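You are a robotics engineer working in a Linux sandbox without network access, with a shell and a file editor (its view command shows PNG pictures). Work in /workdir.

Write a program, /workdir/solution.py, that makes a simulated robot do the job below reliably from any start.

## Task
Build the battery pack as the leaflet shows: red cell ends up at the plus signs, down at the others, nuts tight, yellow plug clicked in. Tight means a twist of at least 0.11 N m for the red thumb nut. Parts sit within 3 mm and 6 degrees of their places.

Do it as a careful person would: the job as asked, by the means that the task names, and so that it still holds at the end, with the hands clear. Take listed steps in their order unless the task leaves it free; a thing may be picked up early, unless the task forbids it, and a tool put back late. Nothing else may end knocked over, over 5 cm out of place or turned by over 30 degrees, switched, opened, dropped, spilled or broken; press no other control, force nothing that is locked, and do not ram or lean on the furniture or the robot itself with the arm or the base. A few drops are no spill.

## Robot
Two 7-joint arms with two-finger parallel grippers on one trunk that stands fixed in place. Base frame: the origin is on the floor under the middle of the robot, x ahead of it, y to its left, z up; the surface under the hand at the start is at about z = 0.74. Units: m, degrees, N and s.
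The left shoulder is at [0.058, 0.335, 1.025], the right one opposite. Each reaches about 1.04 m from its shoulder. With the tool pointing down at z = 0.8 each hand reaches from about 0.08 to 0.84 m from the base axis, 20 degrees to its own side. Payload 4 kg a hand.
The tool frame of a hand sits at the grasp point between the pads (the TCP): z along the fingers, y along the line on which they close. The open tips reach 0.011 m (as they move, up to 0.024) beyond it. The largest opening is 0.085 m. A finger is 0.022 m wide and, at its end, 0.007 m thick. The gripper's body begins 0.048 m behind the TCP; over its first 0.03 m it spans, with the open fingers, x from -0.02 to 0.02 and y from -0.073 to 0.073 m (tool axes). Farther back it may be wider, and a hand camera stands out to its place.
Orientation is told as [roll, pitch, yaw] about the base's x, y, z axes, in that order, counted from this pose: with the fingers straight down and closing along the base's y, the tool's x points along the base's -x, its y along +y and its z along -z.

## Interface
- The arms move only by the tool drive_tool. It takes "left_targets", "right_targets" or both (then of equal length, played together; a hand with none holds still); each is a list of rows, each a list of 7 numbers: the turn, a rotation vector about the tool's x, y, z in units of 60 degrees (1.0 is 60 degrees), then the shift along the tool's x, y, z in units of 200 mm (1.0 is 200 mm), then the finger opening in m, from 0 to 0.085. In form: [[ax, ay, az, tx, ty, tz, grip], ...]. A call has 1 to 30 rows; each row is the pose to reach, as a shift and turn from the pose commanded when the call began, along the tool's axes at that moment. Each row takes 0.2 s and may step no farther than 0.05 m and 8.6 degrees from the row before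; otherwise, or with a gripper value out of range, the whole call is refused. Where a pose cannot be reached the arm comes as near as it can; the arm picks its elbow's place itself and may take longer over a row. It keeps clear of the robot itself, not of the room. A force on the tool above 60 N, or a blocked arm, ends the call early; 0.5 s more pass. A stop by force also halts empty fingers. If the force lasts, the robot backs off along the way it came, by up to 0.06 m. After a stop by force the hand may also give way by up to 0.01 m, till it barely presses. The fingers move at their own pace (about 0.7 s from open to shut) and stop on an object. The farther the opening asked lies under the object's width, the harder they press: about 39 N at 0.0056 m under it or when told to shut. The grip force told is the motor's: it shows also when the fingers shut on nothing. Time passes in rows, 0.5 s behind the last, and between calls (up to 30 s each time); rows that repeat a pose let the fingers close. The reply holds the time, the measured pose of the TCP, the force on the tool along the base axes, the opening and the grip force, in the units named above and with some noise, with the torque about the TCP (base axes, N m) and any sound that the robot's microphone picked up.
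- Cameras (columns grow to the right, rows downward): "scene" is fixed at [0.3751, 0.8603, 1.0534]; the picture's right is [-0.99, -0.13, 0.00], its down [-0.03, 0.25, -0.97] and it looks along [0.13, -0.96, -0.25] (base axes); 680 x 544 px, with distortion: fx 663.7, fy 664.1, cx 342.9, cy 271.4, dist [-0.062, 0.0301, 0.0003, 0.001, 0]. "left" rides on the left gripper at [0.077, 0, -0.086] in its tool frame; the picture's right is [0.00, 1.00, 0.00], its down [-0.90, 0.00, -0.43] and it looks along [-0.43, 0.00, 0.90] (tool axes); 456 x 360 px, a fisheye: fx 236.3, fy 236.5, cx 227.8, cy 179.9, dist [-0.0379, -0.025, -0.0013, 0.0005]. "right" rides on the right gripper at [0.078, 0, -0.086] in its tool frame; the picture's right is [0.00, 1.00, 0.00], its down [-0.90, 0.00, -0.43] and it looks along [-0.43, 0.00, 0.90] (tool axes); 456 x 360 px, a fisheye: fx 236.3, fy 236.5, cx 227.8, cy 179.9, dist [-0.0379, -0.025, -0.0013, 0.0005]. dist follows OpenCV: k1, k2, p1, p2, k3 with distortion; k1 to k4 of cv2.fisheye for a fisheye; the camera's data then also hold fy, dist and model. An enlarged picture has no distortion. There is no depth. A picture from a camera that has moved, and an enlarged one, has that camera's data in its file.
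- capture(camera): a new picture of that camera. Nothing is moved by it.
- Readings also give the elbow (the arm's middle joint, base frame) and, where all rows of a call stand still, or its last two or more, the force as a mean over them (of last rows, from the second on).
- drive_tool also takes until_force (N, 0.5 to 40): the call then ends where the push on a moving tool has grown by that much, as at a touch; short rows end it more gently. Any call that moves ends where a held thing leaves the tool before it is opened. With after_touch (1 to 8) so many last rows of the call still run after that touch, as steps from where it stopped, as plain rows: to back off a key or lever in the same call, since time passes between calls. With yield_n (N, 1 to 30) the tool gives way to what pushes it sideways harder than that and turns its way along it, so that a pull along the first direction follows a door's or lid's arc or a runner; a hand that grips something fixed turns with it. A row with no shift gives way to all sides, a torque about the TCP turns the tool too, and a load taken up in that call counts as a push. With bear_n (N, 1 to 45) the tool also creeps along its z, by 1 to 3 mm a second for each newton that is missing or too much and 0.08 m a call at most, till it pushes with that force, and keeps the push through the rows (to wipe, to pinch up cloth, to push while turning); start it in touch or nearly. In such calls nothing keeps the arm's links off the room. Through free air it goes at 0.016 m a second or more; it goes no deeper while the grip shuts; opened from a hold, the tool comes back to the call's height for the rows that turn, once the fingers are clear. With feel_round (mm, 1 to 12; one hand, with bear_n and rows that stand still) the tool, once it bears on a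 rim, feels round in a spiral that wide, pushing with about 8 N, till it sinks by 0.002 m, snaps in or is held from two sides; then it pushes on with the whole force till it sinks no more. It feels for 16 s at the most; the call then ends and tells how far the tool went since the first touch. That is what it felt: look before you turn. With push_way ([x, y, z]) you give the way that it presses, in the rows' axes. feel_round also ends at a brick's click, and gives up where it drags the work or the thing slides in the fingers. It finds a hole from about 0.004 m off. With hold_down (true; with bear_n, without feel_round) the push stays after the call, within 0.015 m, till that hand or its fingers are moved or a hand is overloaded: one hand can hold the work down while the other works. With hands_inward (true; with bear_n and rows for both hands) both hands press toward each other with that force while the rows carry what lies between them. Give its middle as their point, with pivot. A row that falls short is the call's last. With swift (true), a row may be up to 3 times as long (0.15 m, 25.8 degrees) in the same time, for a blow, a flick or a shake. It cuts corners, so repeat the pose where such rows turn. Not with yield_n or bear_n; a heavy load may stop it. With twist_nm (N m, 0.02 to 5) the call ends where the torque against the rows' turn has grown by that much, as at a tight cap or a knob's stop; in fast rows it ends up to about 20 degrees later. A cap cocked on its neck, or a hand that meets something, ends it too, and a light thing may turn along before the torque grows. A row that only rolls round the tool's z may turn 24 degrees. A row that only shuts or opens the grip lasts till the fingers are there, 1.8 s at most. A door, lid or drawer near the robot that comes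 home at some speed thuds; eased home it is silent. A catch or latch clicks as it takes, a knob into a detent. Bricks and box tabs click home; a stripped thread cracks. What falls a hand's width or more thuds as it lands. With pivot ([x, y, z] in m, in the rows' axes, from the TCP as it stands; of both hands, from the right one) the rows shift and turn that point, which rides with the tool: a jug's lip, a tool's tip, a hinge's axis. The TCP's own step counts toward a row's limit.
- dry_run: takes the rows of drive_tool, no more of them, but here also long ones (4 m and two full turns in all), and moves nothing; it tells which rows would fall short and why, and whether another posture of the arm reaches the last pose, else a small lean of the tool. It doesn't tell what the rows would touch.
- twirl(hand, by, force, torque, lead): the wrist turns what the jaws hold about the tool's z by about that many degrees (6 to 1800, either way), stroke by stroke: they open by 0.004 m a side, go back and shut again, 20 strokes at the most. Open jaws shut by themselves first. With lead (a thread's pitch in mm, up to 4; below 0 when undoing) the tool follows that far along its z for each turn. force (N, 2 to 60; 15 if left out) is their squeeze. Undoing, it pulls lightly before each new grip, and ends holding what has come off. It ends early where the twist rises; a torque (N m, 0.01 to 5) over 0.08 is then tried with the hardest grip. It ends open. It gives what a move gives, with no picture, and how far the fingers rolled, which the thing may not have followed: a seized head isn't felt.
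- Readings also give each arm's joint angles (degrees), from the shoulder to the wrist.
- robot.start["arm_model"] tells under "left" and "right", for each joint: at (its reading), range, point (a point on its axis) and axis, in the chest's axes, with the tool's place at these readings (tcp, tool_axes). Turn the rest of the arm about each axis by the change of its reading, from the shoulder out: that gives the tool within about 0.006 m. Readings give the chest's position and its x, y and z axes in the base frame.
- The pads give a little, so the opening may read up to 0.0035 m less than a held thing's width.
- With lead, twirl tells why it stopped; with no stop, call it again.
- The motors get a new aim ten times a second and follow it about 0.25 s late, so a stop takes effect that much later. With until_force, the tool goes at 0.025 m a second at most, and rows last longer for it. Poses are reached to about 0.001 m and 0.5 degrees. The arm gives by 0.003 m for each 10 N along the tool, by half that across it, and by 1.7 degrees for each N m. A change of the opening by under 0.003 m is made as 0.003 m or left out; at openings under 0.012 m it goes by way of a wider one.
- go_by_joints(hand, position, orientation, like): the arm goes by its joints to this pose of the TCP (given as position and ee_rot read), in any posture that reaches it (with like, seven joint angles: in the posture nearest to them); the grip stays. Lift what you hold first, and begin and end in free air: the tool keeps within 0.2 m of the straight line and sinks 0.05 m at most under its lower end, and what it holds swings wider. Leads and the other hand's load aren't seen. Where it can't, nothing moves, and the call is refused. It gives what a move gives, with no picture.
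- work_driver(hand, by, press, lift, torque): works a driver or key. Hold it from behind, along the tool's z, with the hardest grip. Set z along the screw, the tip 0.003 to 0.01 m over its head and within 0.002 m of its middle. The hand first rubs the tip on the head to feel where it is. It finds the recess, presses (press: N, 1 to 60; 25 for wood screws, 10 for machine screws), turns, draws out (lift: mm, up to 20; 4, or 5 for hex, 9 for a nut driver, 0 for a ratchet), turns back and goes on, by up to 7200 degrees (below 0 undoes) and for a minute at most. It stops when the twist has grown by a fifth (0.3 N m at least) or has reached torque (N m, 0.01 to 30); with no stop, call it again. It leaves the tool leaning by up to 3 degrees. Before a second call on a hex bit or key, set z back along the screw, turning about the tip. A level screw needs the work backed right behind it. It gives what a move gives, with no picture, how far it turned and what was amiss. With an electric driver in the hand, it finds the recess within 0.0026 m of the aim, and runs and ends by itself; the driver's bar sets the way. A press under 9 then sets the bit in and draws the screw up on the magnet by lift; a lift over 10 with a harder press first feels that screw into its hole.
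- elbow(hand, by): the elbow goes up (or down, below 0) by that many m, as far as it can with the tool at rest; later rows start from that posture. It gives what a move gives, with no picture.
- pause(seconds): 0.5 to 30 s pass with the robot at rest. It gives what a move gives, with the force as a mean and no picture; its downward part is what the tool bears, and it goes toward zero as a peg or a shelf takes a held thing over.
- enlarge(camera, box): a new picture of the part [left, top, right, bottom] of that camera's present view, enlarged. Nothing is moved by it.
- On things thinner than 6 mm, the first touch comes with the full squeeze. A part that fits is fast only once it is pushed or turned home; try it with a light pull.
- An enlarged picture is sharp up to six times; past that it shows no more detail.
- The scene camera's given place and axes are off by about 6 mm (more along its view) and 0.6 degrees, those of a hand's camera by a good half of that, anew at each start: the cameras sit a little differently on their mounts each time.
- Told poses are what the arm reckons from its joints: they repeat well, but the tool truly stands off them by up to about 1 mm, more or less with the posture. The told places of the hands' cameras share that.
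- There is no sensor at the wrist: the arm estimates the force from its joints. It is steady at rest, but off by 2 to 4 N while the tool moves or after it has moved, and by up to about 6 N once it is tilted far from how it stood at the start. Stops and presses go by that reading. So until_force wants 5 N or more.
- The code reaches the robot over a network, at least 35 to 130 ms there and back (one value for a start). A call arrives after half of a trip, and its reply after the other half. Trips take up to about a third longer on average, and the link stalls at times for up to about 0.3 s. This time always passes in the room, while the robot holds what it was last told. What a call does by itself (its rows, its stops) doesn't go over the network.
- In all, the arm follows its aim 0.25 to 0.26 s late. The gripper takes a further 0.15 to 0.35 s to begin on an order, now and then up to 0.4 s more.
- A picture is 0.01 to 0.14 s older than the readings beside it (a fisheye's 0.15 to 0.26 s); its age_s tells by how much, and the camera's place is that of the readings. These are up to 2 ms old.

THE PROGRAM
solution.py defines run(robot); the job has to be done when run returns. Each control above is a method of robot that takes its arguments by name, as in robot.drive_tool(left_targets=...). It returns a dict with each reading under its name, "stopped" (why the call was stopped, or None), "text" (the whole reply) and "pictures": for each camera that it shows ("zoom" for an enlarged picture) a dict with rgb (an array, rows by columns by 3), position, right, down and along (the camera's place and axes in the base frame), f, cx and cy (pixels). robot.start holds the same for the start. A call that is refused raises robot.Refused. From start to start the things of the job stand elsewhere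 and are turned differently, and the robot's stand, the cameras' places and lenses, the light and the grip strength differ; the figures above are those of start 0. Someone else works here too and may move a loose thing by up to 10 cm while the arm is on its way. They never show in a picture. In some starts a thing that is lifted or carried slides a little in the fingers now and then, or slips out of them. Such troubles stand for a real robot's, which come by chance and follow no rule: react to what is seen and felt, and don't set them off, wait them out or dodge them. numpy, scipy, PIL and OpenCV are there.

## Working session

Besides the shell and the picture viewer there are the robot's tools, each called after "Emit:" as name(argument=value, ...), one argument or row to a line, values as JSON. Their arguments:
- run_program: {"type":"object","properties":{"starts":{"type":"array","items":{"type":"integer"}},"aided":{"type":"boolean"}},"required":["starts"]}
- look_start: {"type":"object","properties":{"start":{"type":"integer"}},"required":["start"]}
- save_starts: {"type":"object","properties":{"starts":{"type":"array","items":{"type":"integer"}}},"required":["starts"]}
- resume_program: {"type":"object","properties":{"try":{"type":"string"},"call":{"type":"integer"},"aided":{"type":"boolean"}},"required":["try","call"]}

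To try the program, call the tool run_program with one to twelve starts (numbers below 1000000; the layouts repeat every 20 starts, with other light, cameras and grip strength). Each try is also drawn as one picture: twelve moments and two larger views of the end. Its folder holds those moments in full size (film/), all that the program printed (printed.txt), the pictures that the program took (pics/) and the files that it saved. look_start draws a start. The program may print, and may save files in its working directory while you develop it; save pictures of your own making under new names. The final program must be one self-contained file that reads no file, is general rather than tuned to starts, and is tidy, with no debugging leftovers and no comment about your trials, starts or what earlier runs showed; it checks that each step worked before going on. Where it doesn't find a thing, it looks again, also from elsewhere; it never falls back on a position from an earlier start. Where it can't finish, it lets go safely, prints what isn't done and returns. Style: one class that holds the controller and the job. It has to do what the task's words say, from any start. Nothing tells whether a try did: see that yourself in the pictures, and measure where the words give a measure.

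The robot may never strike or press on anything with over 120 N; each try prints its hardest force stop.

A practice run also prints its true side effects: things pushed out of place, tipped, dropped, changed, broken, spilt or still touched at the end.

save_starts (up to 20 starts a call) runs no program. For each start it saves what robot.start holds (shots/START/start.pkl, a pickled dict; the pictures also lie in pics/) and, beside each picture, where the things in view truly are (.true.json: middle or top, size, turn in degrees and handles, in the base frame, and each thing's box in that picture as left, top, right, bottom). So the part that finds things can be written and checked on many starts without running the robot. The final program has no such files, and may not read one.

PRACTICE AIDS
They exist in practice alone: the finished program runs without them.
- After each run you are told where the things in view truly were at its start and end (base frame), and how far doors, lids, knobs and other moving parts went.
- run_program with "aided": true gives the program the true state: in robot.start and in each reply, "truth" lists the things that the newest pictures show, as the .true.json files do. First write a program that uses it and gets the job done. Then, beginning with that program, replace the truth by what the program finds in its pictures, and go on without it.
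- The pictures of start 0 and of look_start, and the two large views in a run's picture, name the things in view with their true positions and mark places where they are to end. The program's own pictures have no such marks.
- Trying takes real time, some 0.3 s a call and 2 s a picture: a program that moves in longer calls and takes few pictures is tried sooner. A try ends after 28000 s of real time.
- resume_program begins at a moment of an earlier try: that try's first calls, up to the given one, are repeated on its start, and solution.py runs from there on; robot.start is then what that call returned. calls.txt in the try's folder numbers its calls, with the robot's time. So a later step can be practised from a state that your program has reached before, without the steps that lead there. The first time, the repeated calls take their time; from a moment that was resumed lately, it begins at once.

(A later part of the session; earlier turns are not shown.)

View /workdir/dev/m.png

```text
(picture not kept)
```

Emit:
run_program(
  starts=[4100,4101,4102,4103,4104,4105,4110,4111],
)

```text
start 4100: the program ran to its end; ended at 1536 s after 709 calls; force stops 0; side effects: none; picture: runs/043_start4100/film.png
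truly, at the start (base frame, m): green cell middle [0.493, 0.286, 0.759], turned -98.0 degrees; green cell middle [0.487, 0.245, 0.759], turned -98.0 degrees; green cell middle [0.482, 0.203, 0.759], turned -98.0 degrees; green cell middle [0.476, 0.162, 0.759], turned -98.0 degrees; green cell middle [0.47, 0.12, 0.759], turned -98.0 degrees; green cell middle [0.464, 0.078, 0.759], turned -98.0 degrees; grey cell frame middle [0.446, -0.28, 0.747], turned -78.0 degrees; copper link middle [0.687, 0.019, 0.748], turned 4.0 degrees; copper link middle [0.73, -0.351, 0.748], turned 39.0 degrees; copper link middle [0.48, 0.009, 0.748], turned 22.0 degrees; blue pack cover middle [0.576, -0.319, 0.747], turned -99.0 degrees; red thumb nut middle [0.599, 0.343, 0.746], turned 83.0 degrees; red thumb nut middle [0.709, 0.273, 0.746], turned 20.0 degrees; yellow arming plug middle [0.564, 0.188, 0.746], turned -127.0 degrees; cell board middle [0.479, 0.182, 0.745], turned -98.0 degrees; plug rest middle [0.632, 0.186, 0.746], turned -95.0 degrees
truly, at the end (base frame, m): green cell middle [0.597, -0.087, 0.771], turned -6.0 degrees; green cell middle [0.602, -0.035, 0.771], turned -5.0 degrees; green cell middle [0.607, 0.017, 0.771], turned -5.0 degrees; green cell middle [0.6, -0.061, 0.771], turned 175.0 degrees; green cell middle [0.605, -0.009, 0.771], turned 176.0 degrees; green cell middle [0.609, 0.043, 0.771], turned 169.0 degrees; grey cell frame middle [0.603, -0.022, 0.791], turned -95.0 degrees; blue pack cover middle [0.603, -0.022, 0.805], turned -95.0 degrees; red thumb nut middle [0.595, -0.114, 0.818], turned 95.0 degrees; red thumb nut middle [0.612, 0.069, 0.818], turned 32.0 degrees; yellow arming plug middle [0.593, -0.138, 0.77], turned -95.0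 degrees; folded yellow club t-shirt middle [0.524, 0.653, 0.771], turned -94.0 degrees; folded yellow club t-shirt middle [0.528, 0.657, 0.75], turned -96.0 degrees; cell board middle [0.479, 0.182, 0.745], turned -98.0 degrees; damper middle [0.329, -0.764, 0.8], turned -95.0 degrees; damper middle [0.393, -0.769, 0.8], turned -95.0 degrees
Trouble: the cell slipped out of the left hand.
Trouble: the frame slipped out of the right hand.
Trouble: the cover slipped out of the right hand.
Trouble: the right arm was stopped in row 1 (right hand): the held thing left the tool; the commanded pose is now the measured one.
Trouble: the cover slipped out of the right hand.
Trouble: the nut slipped out of the left hand.
The pack is built.

start 4101: the program ran to its end; ended at 1400 s after 603 calls; force stops 0; side effects: none; picture: runs/043_start4101/film.png
truly, at the start (base frame, m): green cell middle [0.368, 0.306, 0.759], turned -100.0 degrees; green cell middle [0.36, 0.264, 0.759], turned -100.0 degrees; green cell middle [0.353, 0.223, 0.759], turned -100.0 degrees; green cell middle [0.346, 0.181, 0.759], turned -100.0 degrees; green cell middle [0.339, 0.14, 0.759], turned -100.0 degrees; green cell middle [0.331, 0.099, 0.759], turned -100.0 degrees; grey cell frame middle [0.312, -0.19, 0.747], turned -106.0 degrees; copper link middle [0.536, -0.166, 0.748], turned 136.0 degrees; copper link middle [0.579, -0.387, 0.748], turned -96.0 degrees; copper link middle [0.497, -0.413, 0.748], turned 79.0 degrees; blue pack cover middle [0.47, -0.273, 0.747], turned 166.0 degrees; red thumb nut middle [0.506, 0.365, 0.746], turned -36.0 degrees; red thumb nut middle [0.476, 0.285, 0.746], turned -147.0 degrees; yellow arming plug middle [0.463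, 0.166, 0.746], turned -8.0 degrees; plug rest middle [0.497, 0.209, 0.746], turned -95.0 degrees; cell board middle [0.35, 0.202, 0.745], turned -100.0 degrees
truly, at the end (base frame, m): green cell middle [0.466, -0.065, 0.771], turned -2.0 degrees; green cell middle [0.47, -0.014, 0.771], turned -3.0 degrees; green cell middle [0.474, 0.038, 0.771], turned -4.0 degrees; green cell middle [0.468, -0.04, 0.771], turned 175.0 degrees; green cell middle [0.472, 0.012, 0.771], turned 175.0 degrees; green cell middle [0.476, 0.064, 0.771], turned 176.0 degrees; grey cell frame middle [0.471, 0.0, 0.791], turned -95.0 degrees; blue pack cover middle [0.471, 0.0, 0.805], turned -95.0 degrees; red thumb nut middle [0.464, -0.092, 0.818], turned -23.0 degrees; red thumb nut middle [0.479, 0.092, 0.818], turned -137.0 degrees; yellow arming plug middle [0.462, -0.116, 0.77], turned -94.0 degrees; cell board middle [0.35, 0.202, 0.745], turned -100.0 degrees; plug rest middle [0.497, 0.209, 0.746], turned -95.0 degrees; red coil spring middle [0.362, -0.744, 0.769], turned -95.0 degrees; damper middle [0.268, -0.749, 0.8], turned -95.0 degrees; damper middle [0.205, -0.744, 0.8], turned -95.0 degrees
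Trouble: the cover is no longer where it was.
The pack is built.

start 4102: the program ran to its end; ended at 1348 s after 569 calls; force stops 0; side effects: none; picture: runs/043_start4102/film.png
truly, at the start (base frame, m): green cell middle [0.419, 0.324, 0.759], turned -94.0 degrees; green cell middle [0.416, 0.282, 0.759], turned -94.0 degrees; green cell middle [0.413, 0.24, 0.759], turned -94.0 degrees; green cell middle [0.41, 0.198, 0.759], turned -94.0 degrees; green cell middle [0.407, 0.156, 0.759], turned -94.0 degrees; green cell middle [0.404, 0.114, 0.759], turned -94.0 degrees; grey cell frame middle [0.438, -0.092, 0.747], turned -88.0 degrees; copper link middle [0.609, -0.164, 0.748], turned 112.0 degrees; copper link middle [0.385, -0.05, 0.748], turned 85.0 degrees; copper link middle [0.621, -0.36, 0.748], turned 132.0 degrees; blue pack cover middle [0.506, -0.331, 0.747], turned -100.0 degrees; red thumb nut middle [0.501, 0.281, 0.746], turned 167.0 degrees; red thumb nut middle [0.657, 0.215, 0.746], turned -58.0 degrees; yellow arming plug middle [0.505, 0.189, 0.746], turned 79.0 degrees; cell board middle [0.412, 0.219, 0.745], turned -94.0 degrees; plug rest middle [0.564, 0.182, 0.746], turned -91.0 degrees
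truly, at the end (base frame, m): green cell middle [0.548, -0.093, 0.771], turned -1.0 degrees; green cell middle [0.549, -0.042, 0.771], turned 0.0 degrees; green cell middle [0.551, 0.011, 0.771], turned -2.0 degrees; green cell middle [0.549, -0.067, 0.771], turned 179.0 degrees; green cell middle [0.55, -0.016, 0.771], turned 179.0 degrees; green cell middle [0.551, 0.036, 0.771], turned 179.0 degrees; grey cell frame middle [0.549, -0.028, 0.791], turned -91.0 degrees; blue pack cover middle [0.549, -0.028, 0.805], turned -91.0 degrees; red thumb nut middle [0.547, -0.12, 0.818], turned -164.0 degrees; red thumb nut middle [0.551, 0.064, 0.818], turned -29.0 degrees; yellow arming plug middle [0.547, -0.144, 0.77], turned -91.0 degrees; folded yellow club t-shirt middle [0.426, 0.64, 0.771], turned -90.0 degrees; cell board middle [0.412, 0.219, 0.745], turned -94.0 degrees; folded yellow club t-shirt middle [0.429, 0.644, 0.75], turned -93.0 degrees; plug rest middle [0.564, 0.182, 0.746], turned -91.0 degrees; damper middle [0.389, -0.788, 0.8], turned -91.0 degrees
The pack is built.

start 4103: the program ran to its end; ended at 1285 s after 567 calls; force stops 0; side effects: none; picture: runs/043_start4103/film.png
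truly, at the start (base frame, m): green cell middle [0.414, 0.267, 0.759], turned -88.0 degrees; green cell middle [0.415, 0.225, 0.759], turned -88.0 degrees; green cell middle [0.416, 0.183, 0.759], turned -88.0 degrees; green cell middle [0.417, 0.141, 0.759], turned -88.0 degrees; green cell middle [0.419, 0.099, 0.759], turned -88.0 degrees; green cell middle [0.42, 0.057, 0.759], turned -88.0 degrees; grey cell frame middle [0.314, -0.425, 0.747], turned -94.0 degrees; copper link middle [0.479, -0.299, 0.748], turned 16.0 degrees; copper link middle [0.392, -0.23, 0.748], turned -27.0 degrees; copper link middle [0.522, -0.419, 0.748], turned -140.0 degrees; blue pack cover middle [0.42, -0.475, 0.747], turned 98.0 degrees; red thumb nut middle [0.586, 0.236, 0.746], turned -117.0 degrees; red thumb nut middle [0.497, 0.2, 0.746], turned 170.0 degrees; yellow arming plug middle [0.62, 0.18, 0.746], turned 163.0 degrees; plug rest middle [0.528, 0.116, 0.746], turned -94.0 degrees; cell board middle [0.417, 0.162, 0.745], turned -88.0 degrees
truly, at the end (base frame, m): green cell middle [0.499, -0.158, 0.771], turned -3.0 degrees; green cell middle [0.502, -0.106, 0.771], turned -4.0 degrees; green cell middle [0.507, -0.054, 0.771], turned -3.0 degrees; green cell middle [0.501, -0.132, 0.771], turned 175.0 degrees; green cell middle [0.505, -0.08, 0.771], turned 176.0 degrees; green cell middle [0.509, -0.028, 0.771], turned 176.0 degrees; grey cell frame middle [0.504, -0.093, 0.791], turned -94.0 degrees; blue pack cover middle [0.504, -0.092, 0.805], turned -94.0 degrees; red thumb nut middle [0.497, -0.185, 0.818], turned -122.0 degrees; red thumb nut middle [0.51, -0.001, 0.818], turned 178.0 degrees; yellow arming plug middle [0.495, -0.209, 0.77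], turned -94.0 degrees; folded yellow club t-shirt middle [0.412, 0.58, 0.771], turned -93.0 degrees; folded yellow club t-shirt middle [0.415, 0.584, 0.75], turned -95.0 degrees; cell board middle [0.417, 0.162, 0.745], turned -88.0 degrees; cell holder middle [0.503, -0.105, 0.784], turned -94.0 degrees; plug rest middle [0.528, 0.116, 0.746], turned -94.0 degrees
The pack is built.

start 4104: the program ran to its end; ended at 1513 s after 649 calls; force stops 0; side effects: none; picture: runs/043_start4104/film.png
truly, at the start (base frame, m): green cell middle [0.364, 0.281, 0.759], turned -97.0 degrees; green cell middle [0.359, 0.239, 0.759], turned -97.0 degrees; green cell middle [0.354, 0.198, 0.759], turned -97.0 degrees; green cell middle [0.349, 0.156, 0.759], turned -97.0 degrees; green cell middle [0.344, 0.114, 0.759], turned -97.0 degrees; green cell middle [0.339, 0.072, 0.759], turned -97.0 degrees; grey cell frame middle [0.306, -0.235, 0.747], turned -86.0 degrees; copper link middle [0.555, 0.13, 0.748], turned 165.0 degrees; copper link middle [0.335, -0.069, 0.748], turned -124.0 degrees; copper link middle [0.489, -0.258, 0.748], turned -21.0 degrees; blue pack cover middle [0.395, -0.313, 0.747], turned -86.0 degrees; red thumb nut middle [0.525, 0.44, 0.746], turned -20.0 degrees; red thumb nut middle [0.487, 0.283, 0.746], turned -123.0 degrees; yellow arming plug middle [0.44, 0.243, 0.746], turned 72.0 degrees; plug rest middle [0.484, 0.187, 0.746], turned -96.0 degrees; cell holder middle [0.451, -0.033, 0.784], turned -96.0 degrees
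truly, at the end (base frame, m): green cell middle [0.446, -0.086, 0.771], turned -7.0 degrees; green cell middle [0.451, -0.034, 0.771], turned -10.0 degrees; green cell middle [0.457, 0.017, 0.771], turned -7.0 degrees; green cell middle [0.449, -0.06, 0.771], turned 173.0 degrees; green cell middle [0.454, -0.008, 0.771], turned 177.0 degrees; green cell middle [0.46, 0.044, 0.771], turned 167.0 degrees; grey cell frame middle [0.453, -0.021, 0.791], turned -96.0 degrees; blue pack cover middle [0.453, -0.021, 0.805], turned -96.0 degrees; red thumb nut middle [0.443, -0.112, 0.818], turned 162.0 degrees; red thumb nut middle [0.462, 0.071, 0.818], turned -132.0 degrees; yellow arming plug middle [0.441, -0.136, 0.77], turned -96.0 degrees; folded yellow club t-shirt middle [0.385, 0.655, 0.771], turned -95.0 degrees; folded yellow club t-shirt middle [0.388, 0.659, 0.75], turned -97.0 degrees; cell board middle [0.351, 0.177, 0.745], turned -97.0 degrees; plug rest middle [0.484, 0.187, 0.746], turned -96.0 degrees; damper middle [0.23, -0.765, 0.8], turned -96.0 degrees
Trouble: the cell slipped out of the left hand.
Trouble: the link is no longer where it was.
Trouble: the link slipped out of the right hand.
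The pack is built.

start 4105: the program ran to its end; ended at 1424 s after 594 calls; force stops 0; side effects: none; picture: runs/043_start4105/film.png
truly, at the start (base frame, m): green cell middle [0.44, 0.346, 0.759], turned -89.0 degrees; green cell middle [0.44, 0.304, 0.759], turned -89.0 degrees; green cell middle [0.441, 0.262, 0.759], turned -89.0 degrees; green cell middle [0.442, 0.22, 0.759], turned -89.0 degrees; green cell middle [0.443, 0.178, 0.759], turned -89.0 degrees; green cell middle [0.444, 0.136, 0.759], turned -89.0 degrees; grey cell frame middle [0.455, -0.281, 0.747], turned -77.0 degrees; copper link middle [0.458, -0.021, 0.748], turned -110.0 degrees; copper link middle [0.518, -0.435, 0.748], turned 37.0 degrees; copper link middle [0.679, -0.359, 0.748], turned 13.0 degrees; blue pack cover middle [0.563, -0.28, 0.747], turned -76.0 degrees; red thumb nut middle [0.661, 0.273, 0.746], turned 114.0 degrees; red thumb nut middle [0.513, 0.223, 0.746], turned 130.0 degrees; yellow arming plug middle [0.74, 0.19, 0.746], turned -38.0 degrees; cell board middle [0.442, 0.241, 0.745], turned -89.0 degrees; cell holder middle [0.58, 0.001, 0.784], turned -88.0 degrees
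truly, at the end (base frame, m): green cell middle [0.582, -0.052, 0.771], turned 3.0 degrees; green cell middle [0.58, 0.0, 0.771], turned 2.0 degrees; green cell middle [0.578, 0.052, 0.771], turned 2.0 degrees; green cell middle [0.581, -0.026, 0.771], turned -180.0 degrees; green cell middle [0.579, 0.026, 0.771], turned -178.0 degrees; green cell middle [0.577, 0.078, 0.771], turned -177.0 degrees; grey cell frame middle [0.58, 0.013, 0.791], turned -88.0 degrees; blue pack cover middle [0.579, 0.013, 0.805], turned 92.0 degrees; red thumb nut middle [0.583, -0.078, 0.818], turned 135.0 degrees; red thumb nut middle [0.576, 0.105, 0.818], turned 158.0 degrees; yellow arming plug middle [0.584, -0.102, 0.77], turned -88.0 degrees; cell board middle [0.442, 0.241, 0.745], turned -89.0 degrees; plug rest middle [0.581, 0.223, 0.746], turned -88.0 degrees; damper middle [0.466, -0.755, 0.8], turned -88.0 degrees; red coil spring middle [0.559, -0.738, 0.769], turned -88.0 degrees; bleeding block middle [0.435, -0.788, 0.749], turned -88.0 degrees
The pack is built.

start 4110: the program ran to its end; ended at 1324 s after 585 calls; force stops 0; side effects: none; picture: runs/043_start4110/film.png
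truly, at the start (base frame, m): green cell middle [0.364, 0.342, 0.759], turned -80.0 degrees; green cell middle [0.371, 0.3, 0.759], turned -80.0 degrees; green cell middle [0.379, 0.259, 0.759], turned -80.0 degrees; green cell middle [0.386, 0.217, 0.759], turned -80.0 degrees; green cell middle [0.393, 0.176, 0.759], turned -80.0 degrees; green cell middle [0.4, 0.135, 0.759], turned -80.0 degrees; grey cell frame middle [0.431, -0.187, 0.747], turned -81.0 degrees; copper link middle [0.759, -0.304, 0.748], turned -112.0 degrees; copper link middle [0.609, -0.355, 0.748], turned 2.0 degrees; copper link middle [0.393, -0.021, 0.748], turned -112.0 degrees; blue pack cover middle [0.532, -0.269, 0.747], turned -85.0 degrees; red thumb nut middle [0.441, 0.423, 0.746], turned -93.0 degrees; red thumb nut middle [0.492, 0.328, 0.746], turned -156.0 degrees; yellow arming plug middle [0.467, 0.249, 0.746], turned 23.0 degrees; cell holder middle [0.537, 0.01, 0.784], turned -85.0 degrees; plug rest middle [0.526, 0.232, 0.746], turned -85.0 degrees
truly, at the end (base frame, m): green cell middle [0.543, -0.043, 0.771], turned 6.0 degrees; green cell middle [0.538, 0.008, 0.771], turned 6.0 degrees; green cell middle [0.533, 0.061, 0.771], turned 7.0 degrees; green cell middle [0.54, -0.017, 0.771], turned -175.0 degrees; green cell middle [0.536, 0.035, 0.771], turned -179.0 degrees; green cell middle [0.531, 0.087, 0.771], turned -173.0 degrees; grey cell frame middle [0.537, 0.022, 0.791], turned -85.0 degrees; blue pack cover middle [0.537, 0.022, 0.805], turned -85.0 degrees; red thumb nut middle [0.545, -0.07, 0.818], turned -92.0 degrees; red thumb nut middle [0.528, 0.113, 0.818], turned 166.0 degrees; yellow arming plug middle [0.547, -0.094, 0.77], turned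 -84.0 degrees; cell board middle [0.382, 0.238, 0.745], turned -80.0 degrees; folded yellow club t-shirt middle [0.336, 0.671, 0.771], turned -83.0 degrees; folded yellow club t-shirt middle [0.339, 0.675, 0.75], turned -86.0 degrees; plug rest middle [0.526, 0.232, 0.746], turned -85.0 degrees; damper middle [0.402, -0.757, 0.8], turned -85.0 degrees
The pack is built.

start 4111: the program ran to its end; ended at 1334 s after 586 calls; force stops 0; side effects: none; picture: runs/043_start4111/film.png
truly, at the start (base frame, m): green cell middle [0.344, 0.314, 0.759], turned -81.0 degrees; green cell middle [0.351, 0.273, 0.759], turned -81.0 degrees; green cell middle [0.357, 0.231, 0.759], turned -81.0 degrees; green cell middle [0.364, 0.19, 0.759], turned -81.0 degrees; green cell middle [0.37, 0.148, 0.759], turned -81.0 degrees; green cell middle [0.376, 0.107, 0.759], turned -81.0 degrees; grey cell frame middle [0.389, -0.195, 0.747], turned -85.0 degrees; copper link middle [0.576, -0.006, 0.748], turned -47.0 degrees; copper link middle [0.551, -0.165, 0.748], turned 61.0 degrees; copper link middle [0.652, -0.343, 0.748], turned 147.0 degrees; blue pack cover middle [0.488, -0.298, 0.747], turned -77.0 degrees; red thumb nut middle [0.568, 0.27, 0.746], turned -175.0 degrees; red thumb nut middle [0.436, 0.266, 0.746], turned -3.0 degrees; yellow arming plug middle [0.437, 0.218, 0.748], turned 173.0 degrees; plug rest middle [0.491, 0.275, 0.746], turned -86.0 degrees; cell board middle [0.36, 0.21, 0.745], turned -81.0 degrees
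truly, at the end (base frame, m): green cell middle [0.495, 0.104, 0.771], turned 4.0 degrees; green cell middle [0.501, 0.026, 0.771], turned -175.0 degrees; green cell middle [0.497, 0.078, 0.771], turned -176.0 degrees; green cell middle [0.493, 0.129, 0.771], turned -176.0 degrees; green cell middle [0.503, -0.001, 0.771], turned 4.0 degrees; green cell middle [0.499, 0.051, 0.771], turned 5.0 degrees; grey cell frame middle [0.498, 0.064, 0.791], turned -86.0 degrees; blue pack cover middle [0.498, 0.065, 0.805], turned 94.0 degrees; red thumb nut middle [0.505, -0.027, 0.818], turned -115.0 degrees; red thumb nut middle [0.491, 0.157, 0.818], turned 1.0 degrees; yellow arming plug middle [0.507, -0.051, 0.77], turned -85.0 degrees; plug rest middle [0.491, 0.275, 0.746], turned -86.0 degrees; cell board middle [0.36, 0.21, 0.745], turned -81.0 degrees; damper middle [0.415, -0.707, 0.8], turned -86.0 degrees; damper middle [0.351, -0.712, 0.8], turned -86.0 degrees; red coil spring middle [0.506, -0.687, 0.769], turned -86.0 degrees
The pack is built.
```

```bash
cd /workdir && cmp solution.py runs/043_start4111/solution.py && cmp solution.py runs/042_start3012/solution.py && echo "same file" && grep -c "DEV\|pickle\|truth\|open(" solution.py; cat runs/04[23]_start*/printed.txt | cut -c1-90 | sort | uniq -c; grep -c "slipped" runs/04[23]_start*/printed.txt | grep -v ":0"
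```

```text
same file
0
     20 The pack is built.
      3 Trouble: the cell slipped out of the left hand.
      1 Trouble: the cover is no longer where it was.
      2 Trouble: the cover slipped out of the right hand.
      1 Trouble: the frame slipped out of the right hand.
      1 Trouble: the link is no longer where it was.
      1 Trouble: the link slipped out of the right hand.
      1 Trouble: the nut slipped out of the left hand.
      1 Trouble: the plug is no longer where it was.
      1 Trouble: the right arm was stopped in row 1 (right hand): the held thing left the tool; th
      1 Trouble: the right hand met something on its way to the frame.
runs/042_start3015/printed.txt:1
runs/043_start4100/printed.txt:5
runs/043_start4104/printed.txt:2
```

View /workdir/runs/043_start4100/film.png

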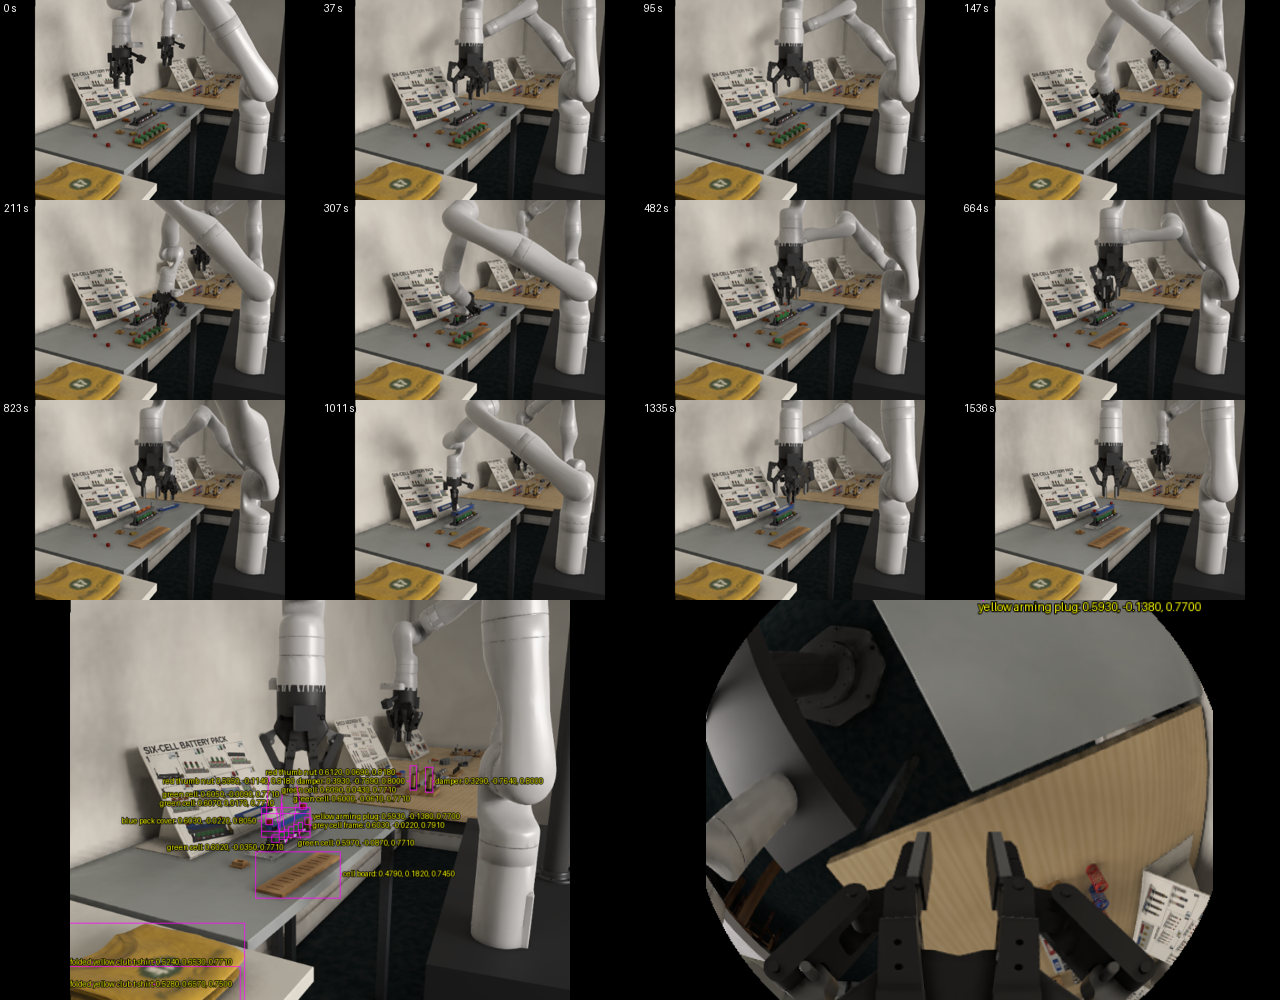

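```bash
cd /workdir && cmp solution.py dev/final_042.py && echo identical && python3 -m py_compile solution.py && echo compiles && wc -l solution.py && grep -nE "^class |^def |open\(|imwrite|pickle|truth" solution.py
```

```text
identical
compiles
1754 solution.py
28:def turn(degrees):
32:def rotation_of(axes):
36:def pose(position=(0, 0, 0), axes=None):
44:def placed(x=0, y=0, z=0, yaw=0):
48:def raised(frame, millimetres):
52:def inverse(frame):
56:def apply(frame, points):
60:def heading(frame):
64:def gap(first, second):
70:def between(first, second, share):
75:def ring(x, z, radius, count=72):
80:def hoops(*sections):
85:def slab(start, end, half_width, heights, corner):
91:def rounded(points, radius):
97:def block(xs, ys, zs, spacing=1000):
167:def part_kind(**facts):
244:def grip_from_above(width, height, floor, slides=(0,), yaws=(0, 180), leans=(0, 8, 16, 24, 32)):
290:def fingertip(opening):
295:def hand_boxes(opening):
306:def hand_corners(opening):
310:def distances(points, frame, extent):
318:def clearance(points, tool, opening):
324:def beside(points, kind, part):
331:def lowest(kind, part):
337:def tilt(kind, part):
343:def levelled(kind, part):
353:def at_rest(kind, part, floor):
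363:def tool_axes(twist, lean=0):
368:def grasps(grips, stance=np.eye(4)):
378:def pinches(kind, part):
402:def righted(kind, grasp, width):
420:def needs_both_hands(kind, grasp):
425:def twist_and_swing(tool, near):
434:def line(start, end, step, winding=0, turn_step=8):
445:def turned_about(frame, point, degrees):
450:def arm_vector(hand, tool):
455:def stretch(hand, tool):
459:def wrist_angles(hand, tool):
468:def middle_twist(hand, tool):
474:def within_reach(hand, tool, reach=EASY_REACH, about=None):
485:def nut_grasp():
489:def reachable_nut(hand, nut, grasp):
494:def told_pose(picture):
498:def project(view, points):
509:def sample(image, pixels):
514:def likeness(rgb, colour):
523:def finger_mask(view, hands):
534:def outline(view, shape, frame):
566:def find_edges(view, pixels, normals, look, reach):
593:def fit(views, shape, start, slack, axes=np.eye(3), reaches=(24, 16, 8, 4, 3)):
626:def lenient_fit(views, shape, *arguments):
633:def best_fit(views, shape, starts, slack, axes=np.eye(3), reaches=(24, 16, 8, 4, 3), method=fit):
643:def best_lengthwise(views, kind, first, slack, axes=np.eye(3)):
650:def shows_face(views, kind, part):
659:def blobs(mask):
668:def grown(mask, millimetres):
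673:def long_way(points):
679:def best_match(layers, yaws, score):
700:def match_holder(rgb, seen):
714:def match_leaflet(plans):
728:def match_frame(rgb, seen):
742:class PackBuilder:
1753:def run(robot):
```

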